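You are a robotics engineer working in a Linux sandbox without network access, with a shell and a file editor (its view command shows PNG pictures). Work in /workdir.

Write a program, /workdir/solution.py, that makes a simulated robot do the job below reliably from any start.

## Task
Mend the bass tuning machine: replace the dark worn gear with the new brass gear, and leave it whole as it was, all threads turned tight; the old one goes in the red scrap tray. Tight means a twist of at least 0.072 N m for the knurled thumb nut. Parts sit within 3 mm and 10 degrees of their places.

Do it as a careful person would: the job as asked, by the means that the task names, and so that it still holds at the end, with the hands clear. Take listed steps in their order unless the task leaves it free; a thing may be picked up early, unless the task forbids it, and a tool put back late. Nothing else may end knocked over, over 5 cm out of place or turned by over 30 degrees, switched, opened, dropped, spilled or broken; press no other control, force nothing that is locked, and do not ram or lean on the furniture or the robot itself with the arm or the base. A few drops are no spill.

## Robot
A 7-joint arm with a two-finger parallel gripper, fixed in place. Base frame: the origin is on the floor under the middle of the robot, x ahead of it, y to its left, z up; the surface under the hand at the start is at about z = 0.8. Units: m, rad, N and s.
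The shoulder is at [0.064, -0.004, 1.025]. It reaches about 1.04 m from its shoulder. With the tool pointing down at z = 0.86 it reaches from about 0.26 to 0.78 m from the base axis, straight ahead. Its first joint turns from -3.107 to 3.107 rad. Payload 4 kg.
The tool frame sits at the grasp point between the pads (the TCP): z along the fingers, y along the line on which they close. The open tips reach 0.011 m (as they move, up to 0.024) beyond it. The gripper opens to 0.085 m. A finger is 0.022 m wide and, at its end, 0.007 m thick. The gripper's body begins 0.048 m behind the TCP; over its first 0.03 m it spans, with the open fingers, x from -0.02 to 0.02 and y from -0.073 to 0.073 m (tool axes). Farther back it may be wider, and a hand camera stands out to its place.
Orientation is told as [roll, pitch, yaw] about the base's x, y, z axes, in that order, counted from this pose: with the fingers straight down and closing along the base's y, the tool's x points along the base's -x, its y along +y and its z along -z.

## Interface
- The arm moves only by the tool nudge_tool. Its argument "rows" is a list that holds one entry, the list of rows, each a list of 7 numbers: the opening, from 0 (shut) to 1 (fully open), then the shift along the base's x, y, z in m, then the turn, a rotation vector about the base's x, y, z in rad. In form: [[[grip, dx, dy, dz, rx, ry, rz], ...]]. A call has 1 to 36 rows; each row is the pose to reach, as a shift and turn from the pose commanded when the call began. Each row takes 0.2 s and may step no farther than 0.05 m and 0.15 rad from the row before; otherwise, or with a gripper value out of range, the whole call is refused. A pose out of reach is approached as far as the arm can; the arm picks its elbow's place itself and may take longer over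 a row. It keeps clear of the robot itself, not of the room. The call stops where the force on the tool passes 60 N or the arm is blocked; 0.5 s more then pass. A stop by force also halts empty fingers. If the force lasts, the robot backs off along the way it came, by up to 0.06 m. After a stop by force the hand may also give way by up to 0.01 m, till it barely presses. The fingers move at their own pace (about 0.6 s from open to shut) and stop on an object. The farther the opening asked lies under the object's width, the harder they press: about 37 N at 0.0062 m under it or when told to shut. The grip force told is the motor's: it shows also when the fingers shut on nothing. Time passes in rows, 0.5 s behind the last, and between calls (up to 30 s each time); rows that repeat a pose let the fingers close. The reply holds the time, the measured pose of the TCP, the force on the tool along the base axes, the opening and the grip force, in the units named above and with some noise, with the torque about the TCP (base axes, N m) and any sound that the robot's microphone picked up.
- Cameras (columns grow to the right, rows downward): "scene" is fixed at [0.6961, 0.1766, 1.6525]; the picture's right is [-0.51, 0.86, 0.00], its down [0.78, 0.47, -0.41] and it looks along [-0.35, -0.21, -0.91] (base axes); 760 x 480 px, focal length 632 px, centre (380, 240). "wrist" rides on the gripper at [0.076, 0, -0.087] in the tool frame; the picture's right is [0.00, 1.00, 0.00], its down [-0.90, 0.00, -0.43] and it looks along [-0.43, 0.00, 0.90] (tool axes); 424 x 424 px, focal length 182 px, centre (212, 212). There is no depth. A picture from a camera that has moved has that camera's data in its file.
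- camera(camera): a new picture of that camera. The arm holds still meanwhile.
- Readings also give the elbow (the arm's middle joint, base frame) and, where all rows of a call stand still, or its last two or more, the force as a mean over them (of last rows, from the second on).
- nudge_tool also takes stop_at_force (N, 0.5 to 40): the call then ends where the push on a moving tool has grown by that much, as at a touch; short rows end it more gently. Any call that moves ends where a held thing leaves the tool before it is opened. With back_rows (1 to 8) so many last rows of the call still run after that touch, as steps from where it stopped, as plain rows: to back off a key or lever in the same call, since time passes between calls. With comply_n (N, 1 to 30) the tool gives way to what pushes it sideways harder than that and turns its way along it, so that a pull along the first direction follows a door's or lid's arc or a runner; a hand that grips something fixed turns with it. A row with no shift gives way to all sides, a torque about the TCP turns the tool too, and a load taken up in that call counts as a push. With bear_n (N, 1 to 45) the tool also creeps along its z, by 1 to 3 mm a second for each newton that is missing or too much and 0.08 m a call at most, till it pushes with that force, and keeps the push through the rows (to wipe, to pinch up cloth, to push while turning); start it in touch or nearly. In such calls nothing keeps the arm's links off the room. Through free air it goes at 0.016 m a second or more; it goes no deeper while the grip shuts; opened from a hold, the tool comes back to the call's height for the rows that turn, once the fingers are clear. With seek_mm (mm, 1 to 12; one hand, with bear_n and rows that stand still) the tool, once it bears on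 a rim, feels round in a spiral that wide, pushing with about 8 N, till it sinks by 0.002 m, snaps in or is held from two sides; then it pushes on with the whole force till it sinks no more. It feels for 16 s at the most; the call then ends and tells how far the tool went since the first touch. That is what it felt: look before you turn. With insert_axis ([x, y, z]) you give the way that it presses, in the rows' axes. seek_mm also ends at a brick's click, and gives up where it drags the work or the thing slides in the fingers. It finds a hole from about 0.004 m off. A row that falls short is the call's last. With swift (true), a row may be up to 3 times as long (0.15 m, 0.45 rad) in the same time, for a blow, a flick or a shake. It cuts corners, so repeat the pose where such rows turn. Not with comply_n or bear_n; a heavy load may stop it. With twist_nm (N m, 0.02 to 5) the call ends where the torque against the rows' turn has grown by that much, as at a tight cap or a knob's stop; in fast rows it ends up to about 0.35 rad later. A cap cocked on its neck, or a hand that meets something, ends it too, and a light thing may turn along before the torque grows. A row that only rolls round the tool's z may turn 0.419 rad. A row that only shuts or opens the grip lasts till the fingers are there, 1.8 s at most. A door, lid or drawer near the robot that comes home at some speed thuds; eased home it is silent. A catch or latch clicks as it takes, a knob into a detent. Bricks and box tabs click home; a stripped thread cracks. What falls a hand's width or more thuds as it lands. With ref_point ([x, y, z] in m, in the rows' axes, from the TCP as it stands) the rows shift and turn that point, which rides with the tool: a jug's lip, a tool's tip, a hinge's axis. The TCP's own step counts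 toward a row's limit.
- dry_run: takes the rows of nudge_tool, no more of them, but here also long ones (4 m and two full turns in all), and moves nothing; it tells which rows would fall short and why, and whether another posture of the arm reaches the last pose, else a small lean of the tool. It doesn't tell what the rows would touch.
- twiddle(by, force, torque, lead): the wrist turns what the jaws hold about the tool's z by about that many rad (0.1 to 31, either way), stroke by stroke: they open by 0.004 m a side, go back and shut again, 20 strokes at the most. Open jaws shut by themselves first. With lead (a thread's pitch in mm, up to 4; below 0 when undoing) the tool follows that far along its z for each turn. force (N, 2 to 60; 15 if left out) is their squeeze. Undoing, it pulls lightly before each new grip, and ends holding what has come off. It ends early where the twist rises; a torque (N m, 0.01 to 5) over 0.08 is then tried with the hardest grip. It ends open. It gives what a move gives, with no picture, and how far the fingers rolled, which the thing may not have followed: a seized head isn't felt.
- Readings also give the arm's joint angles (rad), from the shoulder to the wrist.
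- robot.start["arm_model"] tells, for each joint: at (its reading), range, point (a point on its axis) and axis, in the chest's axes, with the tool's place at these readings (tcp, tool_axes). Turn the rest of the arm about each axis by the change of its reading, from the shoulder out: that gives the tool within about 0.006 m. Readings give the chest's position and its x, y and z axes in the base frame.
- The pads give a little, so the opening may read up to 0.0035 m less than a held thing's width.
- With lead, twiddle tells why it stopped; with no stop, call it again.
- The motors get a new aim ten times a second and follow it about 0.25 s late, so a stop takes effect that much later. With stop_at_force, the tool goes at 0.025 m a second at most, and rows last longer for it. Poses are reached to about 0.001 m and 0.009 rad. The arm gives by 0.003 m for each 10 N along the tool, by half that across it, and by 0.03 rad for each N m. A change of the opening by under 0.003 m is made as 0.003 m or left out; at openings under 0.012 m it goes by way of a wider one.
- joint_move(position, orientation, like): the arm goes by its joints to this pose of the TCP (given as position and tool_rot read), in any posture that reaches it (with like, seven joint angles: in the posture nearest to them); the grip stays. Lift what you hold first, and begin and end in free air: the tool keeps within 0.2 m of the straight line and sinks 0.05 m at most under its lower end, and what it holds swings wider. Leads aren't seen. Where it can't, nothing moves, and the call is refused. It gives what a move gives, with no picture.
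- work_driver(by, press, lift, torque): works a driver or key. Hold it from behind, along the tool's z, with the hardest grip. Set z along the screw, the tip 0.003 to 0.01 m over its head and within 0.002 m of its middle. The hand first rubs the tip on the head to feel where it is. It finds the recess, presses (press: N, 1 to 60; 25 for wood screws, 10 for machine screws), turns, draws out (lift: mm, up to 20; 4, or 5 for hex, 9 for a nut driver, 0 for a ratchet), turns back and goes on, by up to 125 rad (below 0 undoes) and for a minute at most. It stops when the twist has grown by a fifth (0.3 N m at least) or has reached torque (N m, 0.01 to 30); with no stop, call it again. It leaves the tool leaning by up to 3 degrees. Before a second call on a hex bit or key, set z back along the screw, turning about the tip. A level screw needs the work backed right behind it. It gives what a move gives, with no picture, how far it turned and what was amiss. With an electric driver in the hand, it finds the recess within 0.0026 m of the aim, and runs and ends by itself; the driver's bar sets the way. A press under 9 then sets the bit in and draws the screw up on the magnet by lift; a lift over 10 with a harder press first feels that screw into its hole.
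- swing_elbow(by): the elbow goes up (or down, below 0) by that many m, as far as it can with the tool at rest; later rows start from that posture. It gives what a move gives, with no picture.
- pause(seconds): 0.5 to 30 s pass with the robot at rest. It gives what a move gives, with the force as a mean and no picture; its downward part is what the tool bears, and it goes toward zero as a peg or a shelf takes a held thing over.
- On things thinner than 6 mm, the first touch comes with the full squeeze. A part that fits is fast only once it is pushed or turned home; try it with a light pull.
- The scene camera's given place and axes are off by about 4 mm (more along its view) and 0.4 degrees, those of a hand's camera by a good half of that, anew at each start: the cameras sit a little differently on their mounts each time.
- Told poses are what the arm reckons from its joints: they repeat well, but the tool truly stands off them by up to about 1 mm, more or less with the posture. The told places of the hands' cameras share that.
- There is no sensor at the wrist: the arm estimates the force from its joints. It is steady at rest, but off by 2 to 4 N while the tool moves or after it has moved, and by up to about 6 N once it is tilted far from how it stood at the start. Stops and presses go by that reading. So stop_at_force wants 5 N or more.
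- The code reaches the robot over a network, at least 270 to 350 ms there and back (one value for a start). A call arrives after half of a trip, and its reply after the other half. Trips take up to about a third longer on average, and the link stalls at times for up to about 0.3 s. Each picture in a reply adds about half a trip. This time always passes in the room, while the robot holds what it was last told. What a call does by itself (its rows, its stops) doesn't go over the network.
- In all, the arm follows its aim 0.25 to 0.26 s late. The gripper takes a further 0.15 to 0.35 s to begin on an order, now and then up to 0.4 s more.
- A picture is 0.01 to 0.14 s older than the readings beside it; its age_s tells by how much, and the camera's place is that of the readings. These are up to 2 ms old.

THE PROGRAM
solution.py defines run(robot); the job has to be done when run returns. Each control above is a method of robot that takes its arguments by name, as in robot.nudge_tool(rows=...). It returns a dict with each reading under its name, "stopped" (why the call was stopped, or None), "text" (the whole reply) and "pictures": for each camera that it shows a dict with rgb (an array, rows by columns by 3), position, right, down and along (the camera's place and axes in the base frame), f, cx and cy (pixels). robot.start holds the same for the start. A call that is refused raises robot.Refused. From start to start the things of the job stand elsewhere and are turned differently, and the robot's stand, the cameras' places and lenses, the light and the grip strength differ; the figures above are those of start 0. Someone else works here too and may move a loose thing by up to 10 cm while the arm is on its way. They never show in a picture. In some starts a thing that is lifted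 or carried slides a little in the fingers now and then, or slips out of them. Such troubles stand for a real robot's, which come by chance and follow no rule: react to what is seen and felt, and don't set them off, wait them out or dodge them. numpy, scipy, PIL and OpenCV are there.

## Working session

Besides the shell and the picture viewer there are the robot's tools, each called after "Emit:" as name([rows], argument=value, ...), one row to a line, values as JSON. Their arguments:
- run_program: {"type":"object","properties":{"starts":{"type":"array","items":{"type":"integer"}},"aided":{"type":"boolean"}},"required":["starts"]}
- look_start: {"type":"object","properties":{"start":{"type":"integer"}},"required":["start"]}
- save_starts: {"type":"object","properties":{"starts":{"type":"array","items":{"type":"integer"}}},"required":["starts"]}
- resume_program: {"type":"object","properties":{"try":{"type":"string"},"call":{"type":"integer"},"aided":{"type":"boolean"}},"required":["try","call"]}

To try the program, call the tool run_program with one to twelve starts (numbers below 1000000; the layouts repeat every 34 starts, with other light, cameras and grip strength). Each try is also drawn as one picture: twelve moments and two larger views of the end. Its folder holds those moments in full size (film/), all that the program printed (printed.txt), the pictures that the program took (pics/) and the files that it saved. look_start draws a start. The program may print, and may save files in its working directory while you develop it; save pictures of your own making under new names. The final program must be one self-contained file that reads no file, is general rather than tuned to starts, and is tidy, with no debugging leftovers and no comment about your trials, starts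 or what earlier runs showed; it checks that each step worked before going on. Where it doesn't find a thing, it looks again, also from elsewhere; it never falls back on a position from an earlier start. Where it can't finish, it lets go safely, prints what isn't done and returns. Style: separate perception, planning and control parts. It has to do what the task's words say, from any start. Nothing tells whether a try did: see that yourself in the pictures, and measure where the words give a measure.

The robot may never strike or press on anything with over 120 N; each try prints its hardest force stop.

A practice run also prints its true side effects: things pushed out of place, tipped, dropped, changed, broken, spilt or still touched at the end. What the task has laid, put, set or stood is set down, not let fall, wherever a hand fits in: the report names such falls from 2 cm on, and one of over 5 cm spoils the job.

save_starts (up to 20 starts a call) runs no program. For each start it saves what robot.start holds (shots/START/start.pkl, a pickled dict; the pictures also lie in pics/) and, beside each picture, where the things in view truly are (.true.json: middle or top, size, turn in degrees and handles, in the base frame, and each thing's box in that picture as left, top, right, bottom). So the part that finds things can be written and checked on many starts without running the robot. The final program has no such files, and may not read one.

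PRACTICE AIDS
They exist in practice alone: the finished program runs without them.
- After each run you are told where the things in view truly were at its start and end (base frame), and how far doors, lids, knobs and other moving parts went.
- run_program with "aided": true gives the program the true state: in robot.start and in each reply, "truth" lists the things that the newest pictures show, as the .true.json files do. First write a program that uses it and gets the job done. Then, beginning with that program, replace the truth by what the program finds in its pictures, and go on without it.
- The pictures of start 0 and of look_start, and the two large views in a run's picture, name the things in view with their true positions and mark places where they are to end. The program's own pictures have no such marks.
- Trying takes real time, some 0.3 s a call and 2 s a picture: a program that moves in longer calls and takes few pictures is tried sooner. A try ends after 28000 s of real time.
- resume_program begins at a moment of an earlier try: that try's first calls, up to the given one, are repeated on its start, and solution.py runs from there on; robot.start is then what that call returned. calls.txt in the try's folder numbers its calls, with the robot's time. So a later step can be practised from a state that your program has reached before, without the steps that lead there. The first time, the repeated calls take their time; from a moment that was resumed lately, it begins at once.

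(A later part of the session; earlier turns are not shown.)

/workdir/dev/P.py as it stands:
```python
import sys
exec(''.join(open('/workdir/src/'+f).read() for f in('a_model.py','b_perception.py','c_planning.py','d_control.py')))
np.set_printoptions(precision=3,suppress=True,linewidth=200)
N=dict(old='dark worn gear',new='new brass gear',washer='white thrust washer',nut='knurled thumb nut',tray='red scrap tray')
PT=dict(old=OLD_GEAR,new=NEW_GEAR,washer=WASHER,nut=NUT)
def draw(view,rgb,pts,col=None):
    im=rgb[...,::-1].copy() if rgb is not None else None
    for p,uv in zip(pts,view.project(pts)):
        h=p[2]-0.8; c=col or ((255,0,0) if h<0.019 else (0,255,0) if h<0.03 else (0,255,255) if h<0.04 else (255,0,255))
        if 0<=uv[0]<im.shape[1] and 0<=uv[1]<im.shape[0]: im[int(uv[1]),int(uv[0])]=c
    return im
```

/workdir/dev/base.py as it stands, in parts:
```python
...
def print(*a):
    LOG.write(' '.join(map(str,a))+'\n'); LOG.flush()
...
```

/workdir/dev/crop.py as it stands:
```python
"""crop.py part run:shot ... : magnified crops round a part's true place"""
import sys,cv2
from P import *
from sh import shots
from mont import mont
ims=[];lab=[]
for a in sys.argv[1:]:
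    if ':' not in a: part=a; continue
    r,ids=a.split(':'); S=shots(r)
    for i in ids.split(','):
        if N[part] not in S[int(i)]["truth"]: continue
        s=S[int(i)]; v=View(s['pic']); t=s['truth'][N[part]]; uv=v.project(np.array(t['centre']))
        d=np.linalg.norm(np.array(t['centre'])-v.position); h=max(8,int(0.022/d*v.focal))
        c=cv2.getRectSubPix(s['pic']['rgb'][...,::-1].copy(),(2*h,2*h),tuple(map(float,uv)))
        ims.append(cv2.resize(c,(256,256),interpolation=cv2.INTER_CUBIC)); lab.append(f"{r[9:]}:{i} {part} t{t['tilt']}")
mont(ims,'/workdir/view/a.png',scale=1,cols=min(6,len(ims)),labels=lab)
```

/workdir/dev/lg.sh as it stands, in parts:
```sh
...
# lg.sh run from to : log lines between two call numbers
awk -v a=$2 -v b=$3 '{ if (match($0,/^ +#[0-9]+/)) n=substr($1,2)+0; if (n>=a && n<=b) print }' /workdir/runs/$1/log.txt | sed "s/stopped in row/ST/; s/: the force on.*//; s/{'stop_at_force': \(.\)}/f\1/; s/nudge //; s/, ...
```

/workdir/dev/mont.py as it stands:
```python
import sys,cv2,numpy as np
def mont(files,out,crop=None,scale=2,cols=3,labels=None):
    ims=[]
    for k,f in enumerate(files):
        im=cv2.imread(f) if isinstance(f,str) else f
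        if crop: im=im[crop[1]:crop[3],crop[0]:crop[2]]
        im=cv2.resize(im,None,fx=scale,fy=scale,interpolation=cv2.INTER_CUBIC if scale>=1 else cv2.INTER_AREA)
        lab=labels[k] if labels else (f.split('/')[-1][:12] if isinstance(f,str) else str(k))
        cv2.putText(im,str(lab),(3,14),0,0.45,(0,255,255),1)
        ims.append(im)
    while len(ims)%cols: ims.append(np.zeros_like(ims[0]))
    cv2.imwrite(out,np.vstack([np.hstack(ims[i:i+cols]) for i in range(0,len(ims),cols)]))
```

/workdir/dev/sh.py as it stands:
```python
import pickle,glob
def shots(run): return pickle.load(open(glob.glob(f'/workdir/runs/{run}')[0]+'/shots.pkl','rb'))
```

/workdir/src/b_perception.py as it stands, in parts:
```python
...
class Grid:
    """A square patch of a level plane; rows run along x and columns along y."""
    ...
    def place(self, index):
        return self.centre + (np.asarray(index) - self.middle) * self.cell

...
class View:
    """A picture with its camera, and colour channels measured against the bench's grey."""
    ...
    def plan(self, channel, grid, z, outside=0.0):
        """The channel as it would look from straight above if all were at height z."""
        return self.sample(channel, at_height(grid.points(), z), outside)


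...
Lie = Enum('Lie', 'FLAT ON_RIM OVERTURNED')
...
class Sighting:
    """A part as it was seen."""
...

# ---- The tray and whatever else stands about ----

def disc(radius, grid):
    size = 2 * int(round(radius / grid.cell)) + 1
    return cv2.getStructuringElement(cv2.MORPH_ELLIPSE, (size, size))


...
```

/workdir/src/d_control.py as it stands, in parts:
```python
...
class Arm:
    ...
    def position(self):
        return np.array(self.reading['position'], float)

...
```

Emit:
run_program(starts=[3,7,21,23,27], aided=true)

```text
start 3: the program ran to its end; ended at 589 s after 196 calls; force stops 0; side effects: none; picture: runs/023_start3/film.png
truly, at the start (base frame, m): new brass gear middle [0.464, -0.24, 0.805], turned -51.0 degrees; knurled thumb nut middle [0.565, -0.08, 0.864], turned -90.0 degrees; dark worn gear middle [0.565, -0.08, 0.848], turned -90.0 degrees; scrap top [0.568, 0.211, 0.804], turned -94.0 degrees
truly, at the end (base frame, m): new brass gear middle [0.48, -0.192, 0.814], turned 156.0 degrees; white thrust washer middle [0.469, -0.005, 0.809], turned -179.0 degrees; knurled thumb nut middle [0.405, -0.063, 0.808], turned 173.0 degrees; dark worn gear middle [0.465, -0.094, 0.814], turned -14.0 degrees; scrap top [0.568, 0.211, 0.804], turned -94.0 degrees; third tuning peg middle [0.648, 0.017, 0.833], turned to -0.0 degrees (shut 0.0, open 360.0); second tuning peg middle [0.648, 0.051, 0.833], turned to -0.0 degrees (shut 0.0, open 360.0); first tuning peg middle [0.648, 0.085, 0.833], turned to -0.0 degrees (shut 0.0, open 360.0); red scrap tray middle [0.568, 0.211, 0.81], turned -94.0 degrees; black test probe middle [0.695, -0.12, 0.806], turned -90.0 degrees; sixth tuning peg middle [0.752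, 0.017, 0.833], turned to 0.0 degrees (shut 0.0, open 360.0); cork-faced neck rest middle [0.7, 0.2, 0.818], turned -90.0 degrees; fifth tuning peg middle [0.752, 0.051, 0.833], turned to 0.0 degrees (shut 0.0, open 360.0); fourth tuning peg middle [0.752, 0.085, 0.833], turned to 0.0 degrees (shut 0.0, open 360.0); red test probe middle [0.695, -0.2, 0.806], turned -90.0 degrees; nine volt battery middle [0.648, -0.3, 0.808], turned 180.0 degrees
truly, parts that move: third tuning peg turns from 0 (shut) to 360 (open) degrees: -0 at the start, -0 to -0 on the way, -0 at the end; second tuning peg turns from 0 (shut) to 360 (open) degrees: -0 at the start, -0 to -0 on the way, -0 at the end; sixth tuning peg turns from 0 (shut) to 360 (open) degrees: 0 at the start, 0 to 0 on the way, 0 at the end; first tuning peg turns from 0 (shut) to 360 (open) degrees: -0 at the start, -0 to -0 on the way, -0 at the end; fifth tuning peg turns from 0 (shut) to 360 (open) degrees: 0 at the start, 0 to 0 on the way, 0 at the end; fourth tuning peg turns from 0 (shut) to 360 (open) degrees: 0 at the start, 0 to 0 on the way, 0 at the end; third string post turns from 0 (shut) to 360 (open) degrees: -0 at the start, -0 to -0 on the way, -0 at the end; first string post turns from 0 (shut) to 360 (open) degrees: -0 at the start, -0 to -0 on the way, -0 at the end

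start 7: the program ran to its end; ended at 547 s after 164 calls; force stops 0; side effects: gr gear on the floor; gr worn on the floor; picture: runs/023_start7/film.png
truly, at the start (base frame, m): new brass gear middle [0.533, -0.15, 0.805], turned -61.0 degrees; white thrust washer middle [0.665, -0.13, 0.856], turned -90.0 degrees; knurled thumb nut middle [0.665, -0.13, 0.864], turned -90.0 degrees; dark worn gear middle [0.665, -0.13, 0.848], turned -90.0 degrees; scrap top [0.706, 0.049, 0.804], turned -96.0 degrees; red scrap tray middle [0.706, 0.049, 0.81], turned -96.0 degrees; cork-faced neck rest middle [0.8, 0.15, 0.818], turned -90.0 degrees; first tuning peg middle [0.748, 0.035, 0.833], turned to -0.0 degrees (shut 0.0, open 360.0)
truly, at the end (base frame, m): white thrust washer middle [0.579, -0.208, 0.803], turned 115.0 degrees; knurled thumb nut middle [0.554, -0.089, 0.805], turned 107.0 degrees; scrap top [0.706, 0.049, 0.804], turned -96.0 degrees; third tuning peg middle [0.748, -0.033, 0.833], turned to -0.0 degrees (shut 0.0, open 360.0); red scrap tray middle [0.706, 0.049, 0.81], turned -96.0 degrees; second tuning peg middle [0.748, 0.001, 0.833], turned to -0.0 degrees (shut 0.0, open 360.0); first tuning peg middle [0.748, 0.035, 0.833], turned to -0.0 degrees (shut 0.0, open 360.0); black test probe middle [0.795, -0.17, 0.806], turned -90.0 degrees; red test probe middle [0.795, -0.25, 0.806], turned -90.0 degrees; nine volt battery middle [0.748, -0.35, 0.808], turned 180.0 degrees; sixth tuning peg middle [0.852, -0.033, 0.833], turned to 0.0 degrees (shut 0.0, open 360.0); fifth tuning peg middle [0.852, 0.001, 0.833], turned to 0.0 degrees (shut 0.0, open 360.0); fourth tuning peg middle [0.852, 0.035, 0.833], turned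 to 0.0 degrees (shut 0.0, open 360.0); cork-faced neck rest middle [0.8, 0.15, 0.818], turned -90.0 degrees; cream spare pickup middle [0.84, -0.36, 0.807], turned -82.0 degrees
truly, parts that move: first tuning peg turns from 0 (shut) to 360 (open) degrees: -0 at the start, -0 to -0 on the way, -0 at the end; third tuning peg turns from 0 (shut) to 360 (open) degrees: -0 at the start, -0 to -0 on the way, -0 at the end; second tuning peg turns from 0 (shut) to 360 (open) degrees: -0 at the start, -0 to -0 on the way, -0 at the end; sixth tuning peg turns from 0 (shut) to 360 (open) degrees: 0 at the start, 0 to 0 on the way, 0 at the end; fifth tuning peg turns from 0 (shut) to 360 (open) degrees: 0 at the start, 0 to 0 on the way, 0 at the end; fourth tuning peg turns from 0 (shut) to 360 (open) degrees: 0 at the start, 0 to 0 on the way, 0 at the end; first string post turns from 0 (shut) to 360 (open) degrees: -0 at the start, -0 to -0 on the way, -0 at the end; sixth string post turns from 0 (shut) to 360 (open) degrees: 0 at the start, 0 to 0 on the way, 0 at the end

start 21: the program ran to its end; ended at 602 s after 200 calls; force stops 0; side effects: none; picture: runs/023_start21/film.png
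truly, at the start (base frame, m): new brass gear middle [0.432, -0.06, 0.805], turned -72.0 degrees; white thrust washer middle [0.565, -0.03, 0.856], turned -90.0 degrees; knurled thumb nut middle [0.565, -0.03, 0.864], turned -90.0 degrees; dark worn gear middle [0.565, -0.03, 0.848], turned -90.0 degrees; scrap top [0.61, 0.114, 0.804], turned -99.0 degrees; third tuning peg middle [0.648, 0.067, 0.833], turned to -0.0 degrees (shut 0.0, open 360.0); nine volt battery middle [0.648, -0.25, 0.808], turned 180.0 degrees; red test probe middle [0.695, -0.15, 0.806], turned -90.0 degrees; black test probe middle [0.695, -0.07, 0.806], turned -90.0 degrees; second tuning peg middle [0.648, 0.101, 0.833], turned to -0.0 degrees (shut 0.0, open 360.0); red scrap tray middle [0.61, 0.114, 0.81], turned -99.0 degrees; first tuning peg middle [0.648, 0.135, 0.833], turned to -0.0 degrees (shut 0.0, open 360.0); cream spare pickup middle [0.74, -0.26, 0.807], turned -82.0 degrees; sixth tuning peg middle [0.752, 0.067, 0.833], turned to 0.0 degrees (shut 0.0, open 360.0); white index card middle [0.63, -0.39, 0.8], turned -90.0 degrees
truly, at the end (base frame, m): new brass gear middle [0.394, -0.035, 0.814], turned -7.0 degrees; white thrust washer middle [0.465, -0.002, 0.803], turned -63.0 degrees; knurled thumb nut middle [0.442, -0.106, 0.805], turned 5.0 degrees; dark worn gear middle [0.465, 0.132, 0.805], turned -83.0 degrees; scrap top [0.61, 0.114, 0.804], turned -99.0 degrees; red scrap tray middle [0.61, 0.114, 0.81], turned -99.0 degrees; first tuning peg middle [0.648, 0.135, 0.833], turned to -0.0 degrees (shut 0.0, open 360.0); second tuning peg middle [0.648, 0.101, 0.833], turned to -0.0 degrees (shut 0.0, open 360.0); first string post middle [0.679,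 0.135, 0.857], turned to -0.0 degrees (shut 0.0, open 360.0); third tuning peg middle [0.648, 0.067, 0.833], turned to -0.0 degrees (shut 0.0, open 360.0); second string post middle [0.679, 0.101, 0.857], turned to -0.0 degrees (shut 0.0, open 360.0); cork-faced neck rest middle [0.7, 0.25, 0.818], turned -90.0 degrees; third string post middle [0.679, 0.067, 0.857], turned to -0.0 degrees (shut 0.0, open 360.0); fourth string post middle [0.721, 0.135, 0.857], turned to 0.0 degrees (shut 0.0, open 360.0); fifth string post middle [0.721, 0.101, 0.857], turned to 0.0 degrees (shut 0.0, open 360.0); sixth string post middle [0.721, 0.067, 0.857], turned to 0.0 degrees (shut 0.0, open 360.0)
truly, parts that move: third tuning peg turns from 0 (shut) to 360 (open) degrees: -0 at the start, -0 to -0 on the way, -0 at the end; second tuning peg turns from 0 (shut) to 360 (open) degrees: -0 at the start, -0 to -0 on the way, -0 at the end; first tuning peg turns from 0 (shut) to 360 (open) degrees: -0 at the start, -0 to -0 on the way, -0 at the end; sixth tuning peg turns from 0 (shut) to 360 (open) degrees: 0 at the start, 0 to 0 on the way, 0 at the end; fifth tuning peg turns from 0 (shut) to 360 (open) degrees: 0 at the start, 0 to 0 on the way, 0 at the end; fourth tuning peg turns from 0 (shut) to 360 (open) degrees: 0 at the start, 0 to 0 on the way, 0 at the end; third string post turns from 0 (shut) to 360 (open) degrees: -0 at the start, -0 to -0 on the way, -0 at the end; sixth string post turns from 0 (shut) to 360 (open) degrees: 0 at the start, 0 to 0 on the way, 0 at the end

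start 23: the program ran to its end; ended at 614 s after 203 calls; force stops 0; side effects: none; picture: runs/023_start23/film.png
truly, at the start (base frame, m): new brass gear middle [0.447, -0.116, 0.805], turned 56.0 degrees; white thrust washer middle [0.565, -0.08, 0.856], turned -90.0 degrees; knurled thumb nut middle [0.565, -0.08, 0.864], turned -90.0 degrees; dark worn gear middle [0.565, -0.08, 0.848], turned -90.0 degrees; scrap top [0.563, 0.074, 0.804], turned -82.0 degrees; nine volt battery middle [0.648, -0.3, 0.808], turned 180.0 degrees; white index card middle [0.63, -0.44, 0.8], turned -90.0 degrees; red test probe middle [0.695, -0.2, 0.806], turned -90.0 degrees; cream spare pickup middle [0.74, -0.31, 0.807], turned -82.0 degrees; black test probe middle [0.695, -0.12, 0.806], turned -90.0 degrees; maple finish sample middle [0.67, -0.58, 0.806], turned -86.0 degrees
truly, at the end (base frame, m): new brass gear middle [0.434, -0.124, 0.814], turned 161.0 degrees; white thrust washer middle [0.486, -0.195, 0.809], turned 153.0 degrees; knurled thumb nut middle [0.463, -0.058, 0.805], turned -164.0 degrees; dark worn gear middle [0.29, -0.082, 0.804], turned -168.0 degrees; scrap top [0.563, 0.074, 0.804], turned -82.0 degrees; red scrap tray middle [0.563, 0.074, 0.81], turned -82.0 degrees; third tuning peg middle [0.648, 0.017, 0.833], turned to -0.0 degrees (shut 0.0, open 360.0); second tuning peg middle [0.648, 0.051, 0.833], turned to -0.0 degrees (shut 0.0, open 360.0); first tuning peg middle [0.648, 0.085, 0.833], turned to -0.0 degrees (shut 0.0, open 360.0); black test probe middle [0.695, -0.12, 0.806], turned -90.0 degrees; red test probe middle [0.695, -0.2, 0.806], turned -90.0 degrees; nine volt battery middle [0.648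, -0.3, 0.808], turned 180.0 degrees; sixth tuning peg middle [0.752, 0.017, 0.833], turned to 0.0 degrees (shut 0.0, open 360.0); fifth tuning peg middle [0.752, 0.051, 0.833], turned to 0.0 degrees (shut 0.0, open 360.0); fourth tuning peg middle [0.752, 0.085, 0.833], turned to 0.0 degrees (shut 0.0, open 360.0); cork-faced neck rest middle [0.7, 0.2, 0.818], turned -90.0 degrees
truly, parts that move: third tuning peg turns from 0 (shut) to 360 (open) degrees: -0 at the start, -0 to -0 on the way, -0 at the end; second tuning peg turns from 0 (shut) to 360 (open) degrees: -0 at the start, -0 to -0 on the way, -0 at the end; first tuning peg turns from 0 (shut) to 360 (open) degrees: -0 at the start, -0 to -0 on the way, -0 at the end; sixth tuning peg turns from 0 (shut) to 360 (open) degrees: 0 at the start, 0 to 0 on the way, 0 at the end; fifth tuning peg turns from 0 (shut) to 360 (open) degrees: 0 at the start, 0 to 0 on the way, 0 at the end; fourth tuning peg turns from 0 (shut) to 360 (open) degrees: 0 at the start, 0 to 0 on the way, 0 at the end; third string post turns from 0 (shut) to 360 (open) degrees: -0 at the start, -0 to -0 on the way, -0 at the end; first string post turns from 0 (shut) to 360 (open) degrees: -0 at the start, -0 to -0 on the way, -0 at the end

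start 27: the program ran to its end; ended at 580 s after 181 calls; force stops 0; side effects: none; picture: runs/023_start27/film.png
truly, at the start (base frame, m): new brass gear middle [0.602, -0.083, 0.805], turned -114.0 degrees; white thrust washer middle [0.715, -0.08, 0.856], turned -90.0 degrees; knurled thumb nut middle [0.715, -0.08, 0.864], turned -90.0 degrees; dark worn gear middle [0.715, -0.08, 0.848], turned -90.0 degrees; scrap top [0.745, 0.113, 0.804], turned -84.0 degrees
truly, at the end (base frame, m): new brass gear middle [0.611, -0.08, 0.805], turned 83.0 degrees; white thrust washer middle [0.564, -0.203, 0.809], turned -95.0 degrees; knurled thumb nut middle [0.574, -0.016, 0.805], turned 63.0 degrees; dark worn gear middle [0.636, -0.196, 0.814], turned 161.0 degrees; third tuning peg middle [0.798, 0.017, 0.833], turned to -0.0 degrees (shut 0.0, open 360.0); second tuning peg middle [0.798, 0.051, 0.833], turned to -0.0 degrees (shut 0.0, open 360.0); red scrap tray middle [0.745, 0.113, 0.81], turned -84.0 degrees; first tuning peg middle [0.798, 0.085, 0.833], turned to -0.0 degrees (shut 0.0, open 360.0); black test probe middle [0.845, -0.12, 0.806], turned -90.0 degrees; red test probe middle [0.845, -0.2, 0.806], turned -90.0 degrees; nine volt battery middle [0.798, -0.3, 0.808], turned 180.0 degrees; sixth tuning peg middle [0.902, 0.017, 0.833], turned to 0.0 degrees (shut 0.0, open 360.0); fifth tuning peg middle [0.902, 0.051, 0.833], turned to 0.0 degrees (shut 0.0, open 360.0); fourth tuning peg middle [0.902, 0.085, 0.833], turned to 0.0 degrees (shut 0.0, open 360.0); cream spare pickup middle [0.89, -0.31, 0.807], turned -82.0 degrees; cork-faced neck rest middle [0.85, 0.2, 0.818], turned -90.0 degrees
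truly, parts that move: third tuning peg turns from 0 (shut) to 360 (open) degrees: -0 at the start, -0 to -0 on the way, -0 at the end; second tuning peg turns from 0 (shut) to 360 (open) degrees: -0 at the start, -0 to -0 on the way, -0 at the end; first tuning peg turns from 0 (shut) to 360 (open) degrees: -0 at the start, -0 to -0 on the way, -0 at the end; sixth tuning peg turns from 0 (shut) to 360 (open) degrees: 0 at the start, 0 to 0 on the way, 0 at the end; fifth tuning peg turns from 0 (shut) to 360 (open) degrees: 0 at the start, 0 to 0 on the way, 0 at the end; fourth tuning peg turns from 0 (shut) to 360 (open) degrees: 0 at the start, 0 to 0 on the way, 0 at the end; third string post turns from 0 (shut) to 360 (open) degrees: -0 at the start, -0 to -0 on the way, -0 at the end; sixth string post turns from 0 (shut) to 360 (open) degrees: 0 at the start, 0 to 0 on the way, 0 at the end
```

```bash
cd /workdir; for s in 3 7 21 23 27; do echo "== $s"; grep -A4 "^RIM\|^LOST" runs/023_start$s/log.txt | grep "^RIM\|^LOST\|SHOT" | cut -c1-200; done; grep -B14 "^RIM brass" runs/023_start7/log.txt | cut -c1-170
```

```text
== 3
RIM thumb nut [ 0.4056 -0.059 ] 4.546353829939219
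    #102 SHOT12 wrist old[0.425, -0.15, 0.805]/-90/0 new[0.464, -0.24, 0.805]/-51/0 washer[0.465, 0.0, 0.803]/-88/0 nut[0.405, -0.063, 0.808]/173/90 tray[0.568, 0.211, 0.81]/-94/0
    #104 SHOT13 wrist old[0.425, -0.15, 0.805]/-90/0 new[0.464, -0.24, 0.805]/-51/0 washer[0.465, 0.0, 0.803]/-88/0 nut[0.405, -0.063, 0.808]/173/90 tray[0.568, 0.211, 0.81]/-94/0
RIM washer [0.4658 0.0007] 4.710425492273307
    #131 SHOT19 wrist old[0.425, -0.15, 0.805]/-90/0 new[0.464, -0.24, 0.805]/-51/0 washer[0.469, -0.005, 0.809]/-179/90 nut[0.405, -0.063, 0.808]/173/90 tray[0.568, 0.211, 0.81]/-94/0
    #133 SHOT20 wrist old[0.425, -0.15, 0.805]/-90/0 new[0.464, -0.24, 0.805]/-51/0 washer[0.469, -0.005, 0.809]/-179/90 nut[0.405, -0.063, 0.808]/173/90 tray[0.568, 0.211, 0.81]/-94/0
RIM brass gear [ 0.485  -0.1994] 1.1392331655140584
    #161 SHOT26 wrist old[0.425, -0.15, 0.805]/-90/0 new[0.48, -0.192, 0.814]/156/90 washer[0.469, -0.005, 0.809]/-179/90 nut[0.405, -0.063, 0.808]/173/90 tray[0.568, 0.211, 0.81]/-94/0
    #163 SHOT27 wrist old[0.425, -0.15, 0.805]/-90/0 new[0.48, -0.192, 0.814]/156/90 washer[0.469, -0.005, 0.809]/-179/90 nut[0.405, -0.063, 0.808]/173/90
RIM worn gear [ 0.4654 -0.0993] 1.3331720390855448
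    #190 SHOT33 wrist old[0.465, -0.094, 0.814]/-14/90 new[0.48, -0.192, 0.814]/156/90 washer[0.469, -0.005, 0.809]/-179/90 nut[0.405, -0.063, 0.808]/173/90 tray[0.568, 0.211, 0.81]/-94/0
    #192 SHOT34 wrist old[0.465, -0.094, 0.814]/-14/90 new[0.48, -0.192, 0.814]/156/90 washer[0.469, -0.005, 0.809]/-179/90 nut[0.405, -0.063, 0.808]/173/90 tray[0.568, 0.211, 0.81]/-94/0
== 7
RIM thumb nut [ 0.555  -0.0708] 4.568356174642605
    #102 SHOT12 wrist old[0.576, 0.019, 0.805]/-90/0 new[0.533, -0.15, 0.805]/-61/0 washer[0.576, -0.231, 0.803]/-89/0 nut[0.554, -0.089, 0.805]/107/0 tray[0.706, 0.049, 0.81]/-96/0
    #104 SHOT13 wrist old[0.576, 0.019, 0.805]/-90/0 new[0.533, -0.15, 0.805]/-61/0 washer[0.576, -0.231, 0.803]/-89/0 nut[0.554, -0.089, 0.805]/107/0 tray[0.706, 0.049, 0.81]/-96/0
RIM washer [ 0.5751 -0.2307] 1.1480000000000006
    #131 SHOT19 wrist old[0.576, 0.019, 0.805]/-90/0 new[0.533, -0.15, 0.805]/-61/0 washer[0.579, -0.208, 0.803]/115/0 nut[0.554, -0.089, 0.805]/107/0 tray[0.706, 0.049, 0.81]/-96/0
    #133 SHOT20 wrist new[0.533, -0.15, 0.805]/-61/0 washer[0.579, -0.208, 0.803]/115/0 nut[0.554, -0.089, 0.805]/107/0 tray[0.706, 0.049, 0.81]/-96/0
LOST Dropped()
    #152 SHOT25 wrist old[0.576, 0.019, 0.805]/-90/0 nut[0.554, -0.089, 0.805]/107/0 tray[0.706, 0.049, 0.81]/-96/0
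LOST Dropped()
    #164 SHOT27 wrist old[0.302, -0.097, 0.017]/-160/91 washer[0.579, -0.208, 0.803]/115/0 nut[0.554, -0.089, 0.805]/107/0 tray[0.706, 0.049, 0.81]/-96/0
== 21
LOST Dropped()
RIM washer [0.4647 0.02  ] 4.761185307179586
    #141 SHOT17 wrist old[0.475, 0.11, 0.805]/-82/0 new[0.432, -0.06, 0.805]/-72/0 washer[0.465, -0.002, 0.803]/-63/0 nut[0.442, -0.106, 0.805]/5/0 tray[0.61, 0.114, 0.81]/-99/0
    #143 SHOT18 wrist old[0.475, 0.11, 0.805]/-82/0 new[0.432, -0.06, 0.805]/-72/0 washer[0.465, -0.002, 0.803]/-63/0 nut[0.442, -0.106, 0.805]/5/0 tray[0.61, 0.114, 0.81]/-99/0
RIM brass gear [ 0.3946 -0.04  ] 1.4506559232010439
    #179 SHOT27 wrist old[0.475, 0.11, 0.805]/-82/0 new[0.394, -0.035, 0.814]/-7/90 washer[0.465, -0.002, 0.803]/-63/0 nut[0.442, -0.106, 0.805]/5/0 tray[0.61, 0.114, 0.81]/-99/0
    #181 SHOT28 wrist new[0.394, -0.035, 0.814]/-7/90 washer[0.465, -0.002, 0.803]/-63/0 nut[0.442, -0.106, 0.805]/5/0 tray[0.61, 0.114, 0.81]/-99/0
LOST Dropped()
    #200 SHOT33 wrist old[0.465, 0.132, 0.805]/-83/0 new[0.394, -0.035, 0.814]/-7/90 washer[0.465, -0.002, 0.803]/-63/0 nut[0.442, -0.106, 0.805]/5/0 tray[0.61, 0.114, 0.81]/-99/0
== 23
RIM thumb nut [ 0.4653 -0.04  ] 4.614356174642604
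    #123 SHOT15 wrist old[0.444, 0.049, 0.805]/-89/0 new[0.447, -0.116, 0.805]/56/0 washer[0.487, -0.2, 0.803]/-89/0 nut[0.463, -0.058, 0.805]/-164/0 tray[0.563, 0.074, 0.81]/-82/0
    #125 SHOT16 wrist old[0.444, 0.049, 0.805]/-89/0 new[0.447, -0.116, 0.805]/56/0 washer[0.487, -0.2, 0.803]/-89/0 nut[0.463, -0.058, 0.805]/-164/0 tray[0.563, 0.074, 0.81]/-82/0
RIM washer [ 0.4859 -0.1999] 1.1313440767989569
    #152 SHOT22 wrist old[0.444, 0.049, 0.805]/-89/0 new[0.447, -0.116, 0.805]/56/0 washer[0.486, -0.195, 0.809]/153/90 nut[0.463, -0.058, 0.805]/-164/0 tray[0.563, 0.074, 0.81]/-82/0
    #154 SHOT23 wrist new[0.447, -0.116, 0.805]/56/0 washer[0.486, -0.195, 0.809]/153/90 nut[0.463, -0.058, 0.805]/-164/0 tray[0.563, 0.074, 0.81]/-82/0
RIM brass gear [ 0.4357 -0.1301] 1.2378267897768582
    #181 SHOT29 wrist old[0.444, 0.049, 0.805]/-89/0 new[0.434, -0.124, 0.814]/161/90 washer[0.486, -0.195, 0.809]/153/90 nut[0.463, -0.058, 0.805]/-164/0 tray[0.563, 0.074, 0.81]/-82/0
    #183 SHOT30 wrist old[0.444, 0.049, 0.805]/-89/0 new[0.434, -0.124, 0.814]/161/90 washer[0.486, -0.195, 0.809]/153/90 nut[0.463, -0.058, 0.805]/-164/0 tray[0.563, 0.074, 0.81]/-82/0
LOST Dropped()
    #203 SHOT36 wrist old[0.29, -0.082, 0.804]/-168/180 new[0.434, -0.124, 0.814]/161/90 washer[0.486, -0.195, 0.809]/153/90 nut[0.463, -0.058, 0.805]/-164/0 tray[0.563, 0.074, 0.81]/-82/0
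== 27
RIM thumb nut [0.5743 0.0001] 4.712185307179586
    #102 SHOT12 wrist old[0.636, 0.07, 0.805]/-90/0 new[0.602, -0.083, 0.805]/-114/0 washer[0.626, -0.181, 0.803]/-89/0 nut[0.574, -0.016, 0.805]/63/0 tray[0.745, 0.113, 0.81]/-84/0
    #104 SHOT13 wrist old[0.636, 0.07, 0.805]/-90/0 new[0.602, -0.083, 0.805]/-114/0 washer[0.626, -0.181, 0.803]/-89/0 nut[0.574, -0.016, 0.805]/63/0 tray[0.745, 0.113, 0.81]/-84/0
LOST Dropped()
    #133 SHOT21 wrist old[0.636, 0.07, 0.805]/-90/0 new[0.602, -0.083, 0.805]/-114/0 washer[0.564, -0.203, 0.809]/-95/90 nut[0.574, -0.016, 0.805]/63/0 tray[0.745, 0.113, 0.81]/-84/0
LOST Dropped()
RIM worn gear [ 0.6347 -0.1997] 1.2348267897768581
    #175 SHOT27 wrist old[0.636, -0.196, 0.814]/161/90 new[0.611, -0.08, 0.805]/83/0 washer[0.564, -0.203, 0.809]/-95/90 nut[0.574, -0.016, 0.805]/63/0 tray[0.745, 0.113, 0.81]/-84/0
    #177 SHOT28 wrist old[0.636, -0.196, 0.814]/161/90 new[0.611, -0.08, 0.805]/83/0 washer[0.564, -0.203, 0.809]/-95/90 nut[0.574, -0.016, 0.805]/63/0 tray[0.745, 0.113, 0.81]/-84/0
```

```bash
cd /workdir; for s in 7 21 23 27; do echo "== $s"; grep -B12 "^LOST" runs/023_start$s/log.txt | grep "^LOST\|#[0-9]* [^S]\|pick_up \[G" | sed "s/stopped in row/ST/; s/: the force on.*//; s/{'stop_at_force': \(.\)}/f\1/; s/nudge //; s/, /,/g" | cut -c1-150; done
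```

```text
== 7
    #143 f5 t 504.3 [0.538,-0.1363,0.8268] [0.005,0.874,1.27] F [1.1,2.1,-0.3] w 0.0388 0.1   
    #144 f5 t 506.3 [0.5382,-0.1362,0.823] [0.005,0.874,1.27] F [1.4,1.7,0.2] w 0.0388 0.1  ST 5
    #145 f5 t 507.9 [0.5382,-0.1361,0.823] [0.005,0.874,1.27] F [1.5,1.5,0.2] w 0.0388 0.0  ST 3
    #146  t 509.1 [0.5383,-0.1361,0.823] [0.005,0.874,1.27] F [1.3,1.5,-0.3] w 0.0388 0.0   
    #147  t 511.1 [0.5374,-0.1371,0.8236] [-0.005,0.876,1.262] F [0.2,1.3,1.2] w 0.0275 27.7   
  = pick_up [G(P([ 0.538  -0.1366  0.8253] 1.26 [-0.83  0.26]) False) S([ 0.5336 -0.1506] 0.8001 29 1.00 OV)]
    #148  t 513.6 [0.5457,-0.1109,0.8463] [-0.009,0.874,1.26] F [1.5,0.2,0.1] w 0.0275 27.3   
    #149  t 515.1 [0.5674,-0.0436,0.9053] [-0.009,0.876,1.26] F [0.6,1.6,-0.8] w 0.0275 27.9   
    #150  t 518.6 [0.5085,-0.1068,0.9057] [0.26,0.078,2.562] F [0.3,2.7,-1.1] w 0.0 23.5  ST 14: the held thing left the tool; the commanded pose is 
LOST Dropped()
    #157 f5 t 533.8 [0.5755,0.0337,0.8269] [0.003,0.876,1.607] F [1.4,1.8,-2.3] w 0.0388 0.1   
    #158 f5 t 535.6 [0.5759,0.0339,0.8229] [0.001,0.878,1.605] F [0.1,1.1,2.3] w 0.0388 0.6   
    #159  t 536.9 [0.5759,0.0339,0.8229] [0.003,0.876,1.607] F [1.0,0.7,-1.6] w 0.0388 0.0   
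    #160  t 538.9 [0.5762,0.0343,0.8238] [0.003,0.878,1.607] F [0.8,1.0,0.2] w 0.0275 27.2   
  = pick_up [G(P([0.5757 0.034  0.8253] 1.61 [-0.87 -0.03]) False) S([0.5762 0.0192] 0.8001 5 1.00 OV)]
    #161  t 541.4 [0.5749,0.0607,0.8457] [0.002,0.876,1.607] F [-0.9,0.3,-2.9] w 0.0275 27.6   
    #162  t 542.8 [0.5719,0.1313,0.9047] [-0.002,0.874,1.608] F [2.2,0.7,-0.8] w 0.0275 27.6   
    #163  t 546.8 [0.4932,-0.11,0.9049] [0.082,0.018,2.993] F [0.2,-0.1,0.8] w 0.0 21.9  ST 17: the held thing left the tool; the commanded pose is 
LOST Dropped()
== 21
    #109  t 411.3 [0.4512,0.0717,0.8462] [-0.002,0.874,1.644] F [-0.8,-2.8,-0.2] w 0.0179 32.9   
    #110  t 412.8 [0.4459,0.1419,0.9068] [0.0,0.876,1.644] F [-1.0,-0.7,-1.1] w 0.0179 32.4   
    #111  t 417.0 [0.3788,-0.03,0.906] [0.0,0.005,3.14] F [1.2,-0.9,-0.9] w 0.0179 33.3   
    #113  t 422.0 [0.4639,0.037,0.906] [-0.002,-0.787,-1.522] F [-0.2,-0.5,1.2] w 0.0179 33.1   
    #114  t 423.3 [0.4639,0.0365,0.8617] [0.002,-0.787,-1.522] F [0.1,-2.0,2.0] w 0.0179 33.1   
    #115 f5 t 425.1 [0.4643,0.036,0.8508] [0.002,-0.786,-1.524] F [1.8,-1.8,1.4] w 0.0 25.7  ST 6: the held thing left the tool; the commanded pose is
LOST Dropped()
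    #191 f5 t 587.6 [0.4704,0.1242,0.8278] [0.002,0.869,1.836] F [-1.1,-1.0,-0.3] w 0.0393 0.0   
    #192 f5 t 589.6 [0.4711,0.1244,0.8234] [0.002,0.867,1.834] F [0.1,-2.2,2.0] w 0.0393 0.0  ST 5
    #193 f5 t 591.0 [0.4711,0.1245,0.8233] [-0.002,0.871,1.831] F [-0.4,-2.1,5.7] w 0.0393 0.0   
    #194  t 592.2 [0.4711,0.1244,0.8233] [-0.002,0.869,1.833] F [0.5,-0.9,4.1] w 0.0393 0.2   
    #195  t 594.7 [0.4709,0.1239,0.8239] [-0.001,0.871,1.833] F [0.0,-1.0,3.4] w 0.0272 32.8   
  = pick_up [G(P([0.4708 0.1241 0.826 ] 1.83 [-0.84 -0.22]) False) S([0.4746 0.1099] 0.8008 8 1.00 OV)]
    #196  t 597.1 [0.4642,0.15,0.8454] [-0.002,0.868,1.832] F [-1.3,-0.7,0.2] w 0.0248 2.2   
    #197  t 598.0 [0.4627,0.1565,0.8507] [-0.002,0.868,1.834] F [0.9,-1.4,0.1] w 0.0 26.1  ST 1: the held thing left the tool; the commanded pose is  
LOST Dropped()
== 23
    #197  t 603.6 [0.4432,0.0644,0.8239] [-0.003,0.871,1.702] F [1.3,2.3,0.4] w 0.0273 35.5   
  = pick_up [G(P([0.4436 0.0647 0.8255] 1.70 [-0.87 -0.11]) False) S([0.4455 0.0501] 0.8003 -5 1.00 OV)]
    #198  t 606.1 [0.4402,0.0918,0.8459] [-0.004,0.869,1.701] F [0.7,2.7,0.6] w 0.0273 35.7   
    #199  t 607.5 [0.4308,0.1609,0.9057] [0.002,0.875,1.699] F [0.4,3.8,-3.1] w 0.0273 36.0   
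    #200  t 611.9 [0.3803,-0.0805,0.9057] [0.002,0.002,-3.141] F [0.1,2.1,-1.5] w 0.0261 0.2   
    #202  t 613.4 [0.3816,-0.0792,0.9058] [0.01,-0.002,-3.115] F [1.1,0.2,-2.2] w 0.0 28.4  ST 1: the held thing left the tool; the commanded pose is 
LOST Dropped()
== 27
    #124 f5 t 461.3 [0.6794,-0.2099,0.8264] [0.0,0.869,-1.88] F [-2.0,-1.1,-1.1] w 0.0283 0.0   
    #125 f5 t 463.2 [0.6792,-0.2103,0.8232] [0.0,0.869,-1.88] F [-1.8,0.0,0.2] w 0.0283 0.0  ST 5
    #126 f5 t 464.7 [0.6794,-0.2104,0.8232] [0.0,0.869,-1.88] F [-1.8,-0.1,0.2] w 0.0283 0.0  ST 3
    #127  t 465.9 [0.6794,-0.2104,0.8232] [0.0,0.869,-1.88] F [-2.0,-0.1,-0.3] w 0.0283 0.0   
    #128  t 468.2 [0.6801,-0.2096,0.8238] [0.0,0.869,-1.88] F [-1.9,-0.2,-0.8] w 0.0177 28.8   
  = pick_up [G(P([ 0.6796 -0.21    0.8248] 4.40 [ 0.83 -0.26]) False) S([ 0.6834 -0.1982] 0.7996 0 1.00 OV)]
    #129  t 470.6 [0.6718,-0.2354,0.8454] [0.0,0.869,-1.88] F [-2.4,0.3,-1.0] w 0.0177 28.8   
    #130  t 472.8 [0.6508,-0.3024,0.905] [0.0,0.002,-1.882] F [-1.0,0.0,-1.9] w 0.0177 29.0   
    #131  t 474.9 [0.5842,-0.1529,0.9051] [0.004,0.006,-2.665] F [-0.7,-2.2,-0.5] w 0.0 23.4  ST 7: the held thing left the tool; the commanded pose i
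LOST Dropped()
    #143  t 498.6 [0.5958,-0.1235,0.8456] [-0.002,0.871,-1.724] F [-2.0,0.9,-2.3] w 0.0272 29.0   
    #144  t 500.1 [0.585,-0.1936,0.9044] [-0.004,0.873,-1.726] F [-0.7,-0.3,-1.9] w 0.0272 28.6   
    #145  t 504.3 [0.5285,-0.0802,0.9057] [-0.002,0.007,-3.14] F [-0.3,-0.8,0.0] w 0.0272 28.4   
    #147  t 509.5 [0.6013,-0.1265,0.9042] [0.005,-0.787,1.372] F [-2.3,-0.8,-0.6] w 0.0272 28.3   
    #148  t 510.7 [0.6013,-0.1265,0.8605] [-0.003,-0.784,1.372] F [-2.4,-0.6,-0.2] w 0.0272 29.4   
    #149 f5 t 512.8 [0.6011,-0.1258,0.8458] [-0.001,-0.784,1.372] F [-1.4,0.3,0.7] w 0.0 23.3  ST 8: the held thing left the tool; the commanded pose 
LOST Dropped()
```

```bash
cd /workdir/dev; python crop.py nut 023_start3:12,13,14,15,19,26 washer 023_start3:19,20,22 023_start23:22,23 023_start27:21 new 023_start3:26,27 023_start21:27,28 023_start23:29,32 old 023_start3:33,34,35,36 023_start27:27,28
```

```text
(no output)
```

View /workdir/view/a.png

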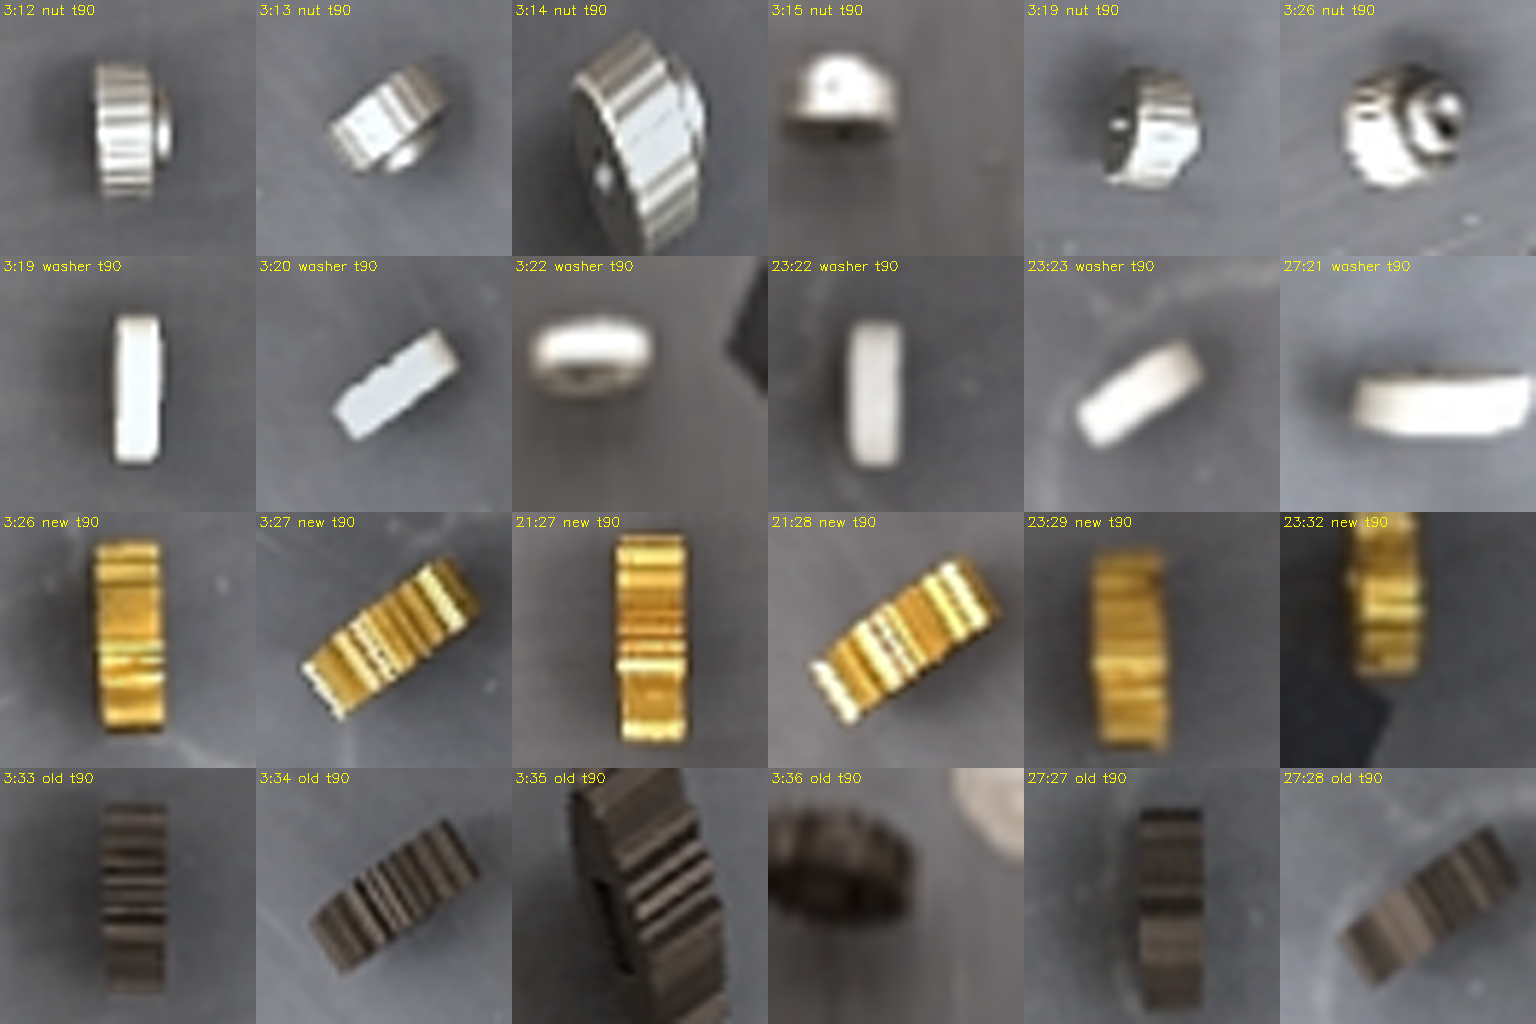

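```bash
cd /workdir/src; python - <<'EOF'
p=open('b_perception.py').read()
a=p.index('# ---- The tray and whatever else stands about ----')
p=p[:a]+'''def spot_standing(view, part, centre, half, support, least):
    """Sightings of lone strips like this part's rim as it shows from above, best first."""
    grid = Grid(np.asarray(centre[:2]), half + 0.02, 0.001)
    colour = view.brown if part.dark else np.maximum(np.clip(view.light / 0.5, 0, 1), view.wood)
    mask = view.plan(colour, grid, support + 1.5 * part.radius, outside=1.0) > 0.5
    mask = cv2.morphologyEx(mask.astype(np.uint8), cv2.MORPH_CLOSE, disc(0.002, grid))
    mask = cv2.morphologyEx(mask, cv2.MORPH_OPEN, disc(0.001, grid))
    _, labels, boxes, _ = cv2.connectedComponentsWithStats(mask)
    sizes = boxes[:, 4] * grid.cell ** 2 / (2 * part.radius * part.height)
    sightings = []
    for label in np.flatnonzero((sizes > 0.5) & (sizes < 2.0)):
        points = grid.place(np.argwhere(labels == label))
        middle = points.mean(0)
        spreads, axes = np.linalg.eigh(np.cov(points.T))
        thickness, length = np.sqrt(12 * spreads)
        across, along = ((points - middle) @ axes).T
        to_collar = axes[:, 0] * (1 if np.mean(across * along ** 2) < 0 else -1)    # the shorter side
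        score = 1 - np.hypot(thickness - part.height, 0.7 * (length - 2 * part.radius)) / 0.03
        if score > least and length > 1.3 * thickness and np.abs(middle - grid.centre).max() < half:
            sightings.append(Sighting(middle, support, score, np.arctan2(*to_collar[::-1]), Lie.ON_RIM))
    return sorted(sightings, key=lambda s: -s.score)


'''+p[a:]
open('b_perception.py','w').write(p)
EOF
cd ../dev; cat > t10.py <<'EOF'
from P import *
import pickle,glob
from multiprocessing import Pool
def work(r):
    out=[]
    try: S=pickle.load(open(r+'/shots.pkl','rb'))
    except Exception: return out
    T={}
    for i,s in enumerate(S):
        if 'truth' not in s or 'tag' not in s: return out
        T.update(s['truth'])
        if not s['truth'] or s['tag'] not in('find_loose','find_tray','confirm_machine','RIM','find_machine'): continue
        v=View(s['pic'],on_wrist=s['cam']=='wrist'); c=v.position[:2] if s['cam']=='wrist' else np.array([.55,-.05]); half=0.12 if s['cam']=='wrist' else 0.38
        for k,p in PT.items():
            G=spot_standing(v,p,c,half,0.8,0.8); t=T.get(N[k])
            if t and 60<t['tilt']<120 and t['centre'][2]>0.7 and np.abs(np.array(t['centre'][:2])-c).max()<half:
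                g=[g for g in G if np.linalg.norm(g.xy-t['centre'][:2])<0.015]; G=[x for x in G if not g or x is not g[0]]
                out.append((k,'TRUE',r[14:],i,s['cam'],'off %.3f'%np.linalg.norm(np.array(t['centre'][:2])-c),*(['%.2f'%g[0].score,np.round((g[0].xy-t['centre'][:2])*1e3,1),round(np.degrees(g[0].turn)),round(t['yaw'])] if g else ['MISS'])))
            for g in G:
                d={kk:np.linalg.norm(np.array(T[kk]['centre'][:2])-g.xy) for kk in T}; kk=min(d,key=d.get)
                out.append((k,'false',s['cam'],kk[-12:],round(g.score,2),round(float(np.linalg.norm(g.xy-c)),3),r[14:],i))
    return out
if __name__=='__main__':
    R=[r for p in('014','018','022','023') for r in glob.glob(f'/workdir/runs/{p}*')]
    with Pool(2) as P: O=sum(P.map(work,R),[])
    for o in sorted((o for o in O if o[1]=='TRUE'),key=lambda o:(o[0],o[5])):
        if o[4]=='scene' or float(o[5][4:])<0.08: print(*o)
    import collections
    D=collections.defaultdict(list)
    for o in O:
        if o[1]=='false': D[o[0],o[2],o[3]].append(o[4:])
    for k in sorted(D): print(k,len(D[k]),max(D[k]))
EOF
time python t10.py
```

```text
multiprocessing.pool.RemoteTraceback: 
"""
Traceback (most recent call last):
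  File "/workdir/dev/t10.py", line 20, in work
    d={kk:np.linalg.norm(np.array(T[kk]['centre'][:2])-g.xy) for kk in T}; kk=min(d,key=d.get)
                                  ~~~~~^^^^^^^^^^
KeyError: 'centre'
"""

The above exception was the direct cause of the following exception:

Traceback (most recent call last):
  File "/workdir/dev/t10.py", line 25, in <module>
    with Pool(2) as P: O=sum(P.map(work,R),[])
                             ~~~~~^^^^^^^^
KeyError: 'centre'

real	0m0.798s
user	0m1.089s
sys	0m0.279s
```

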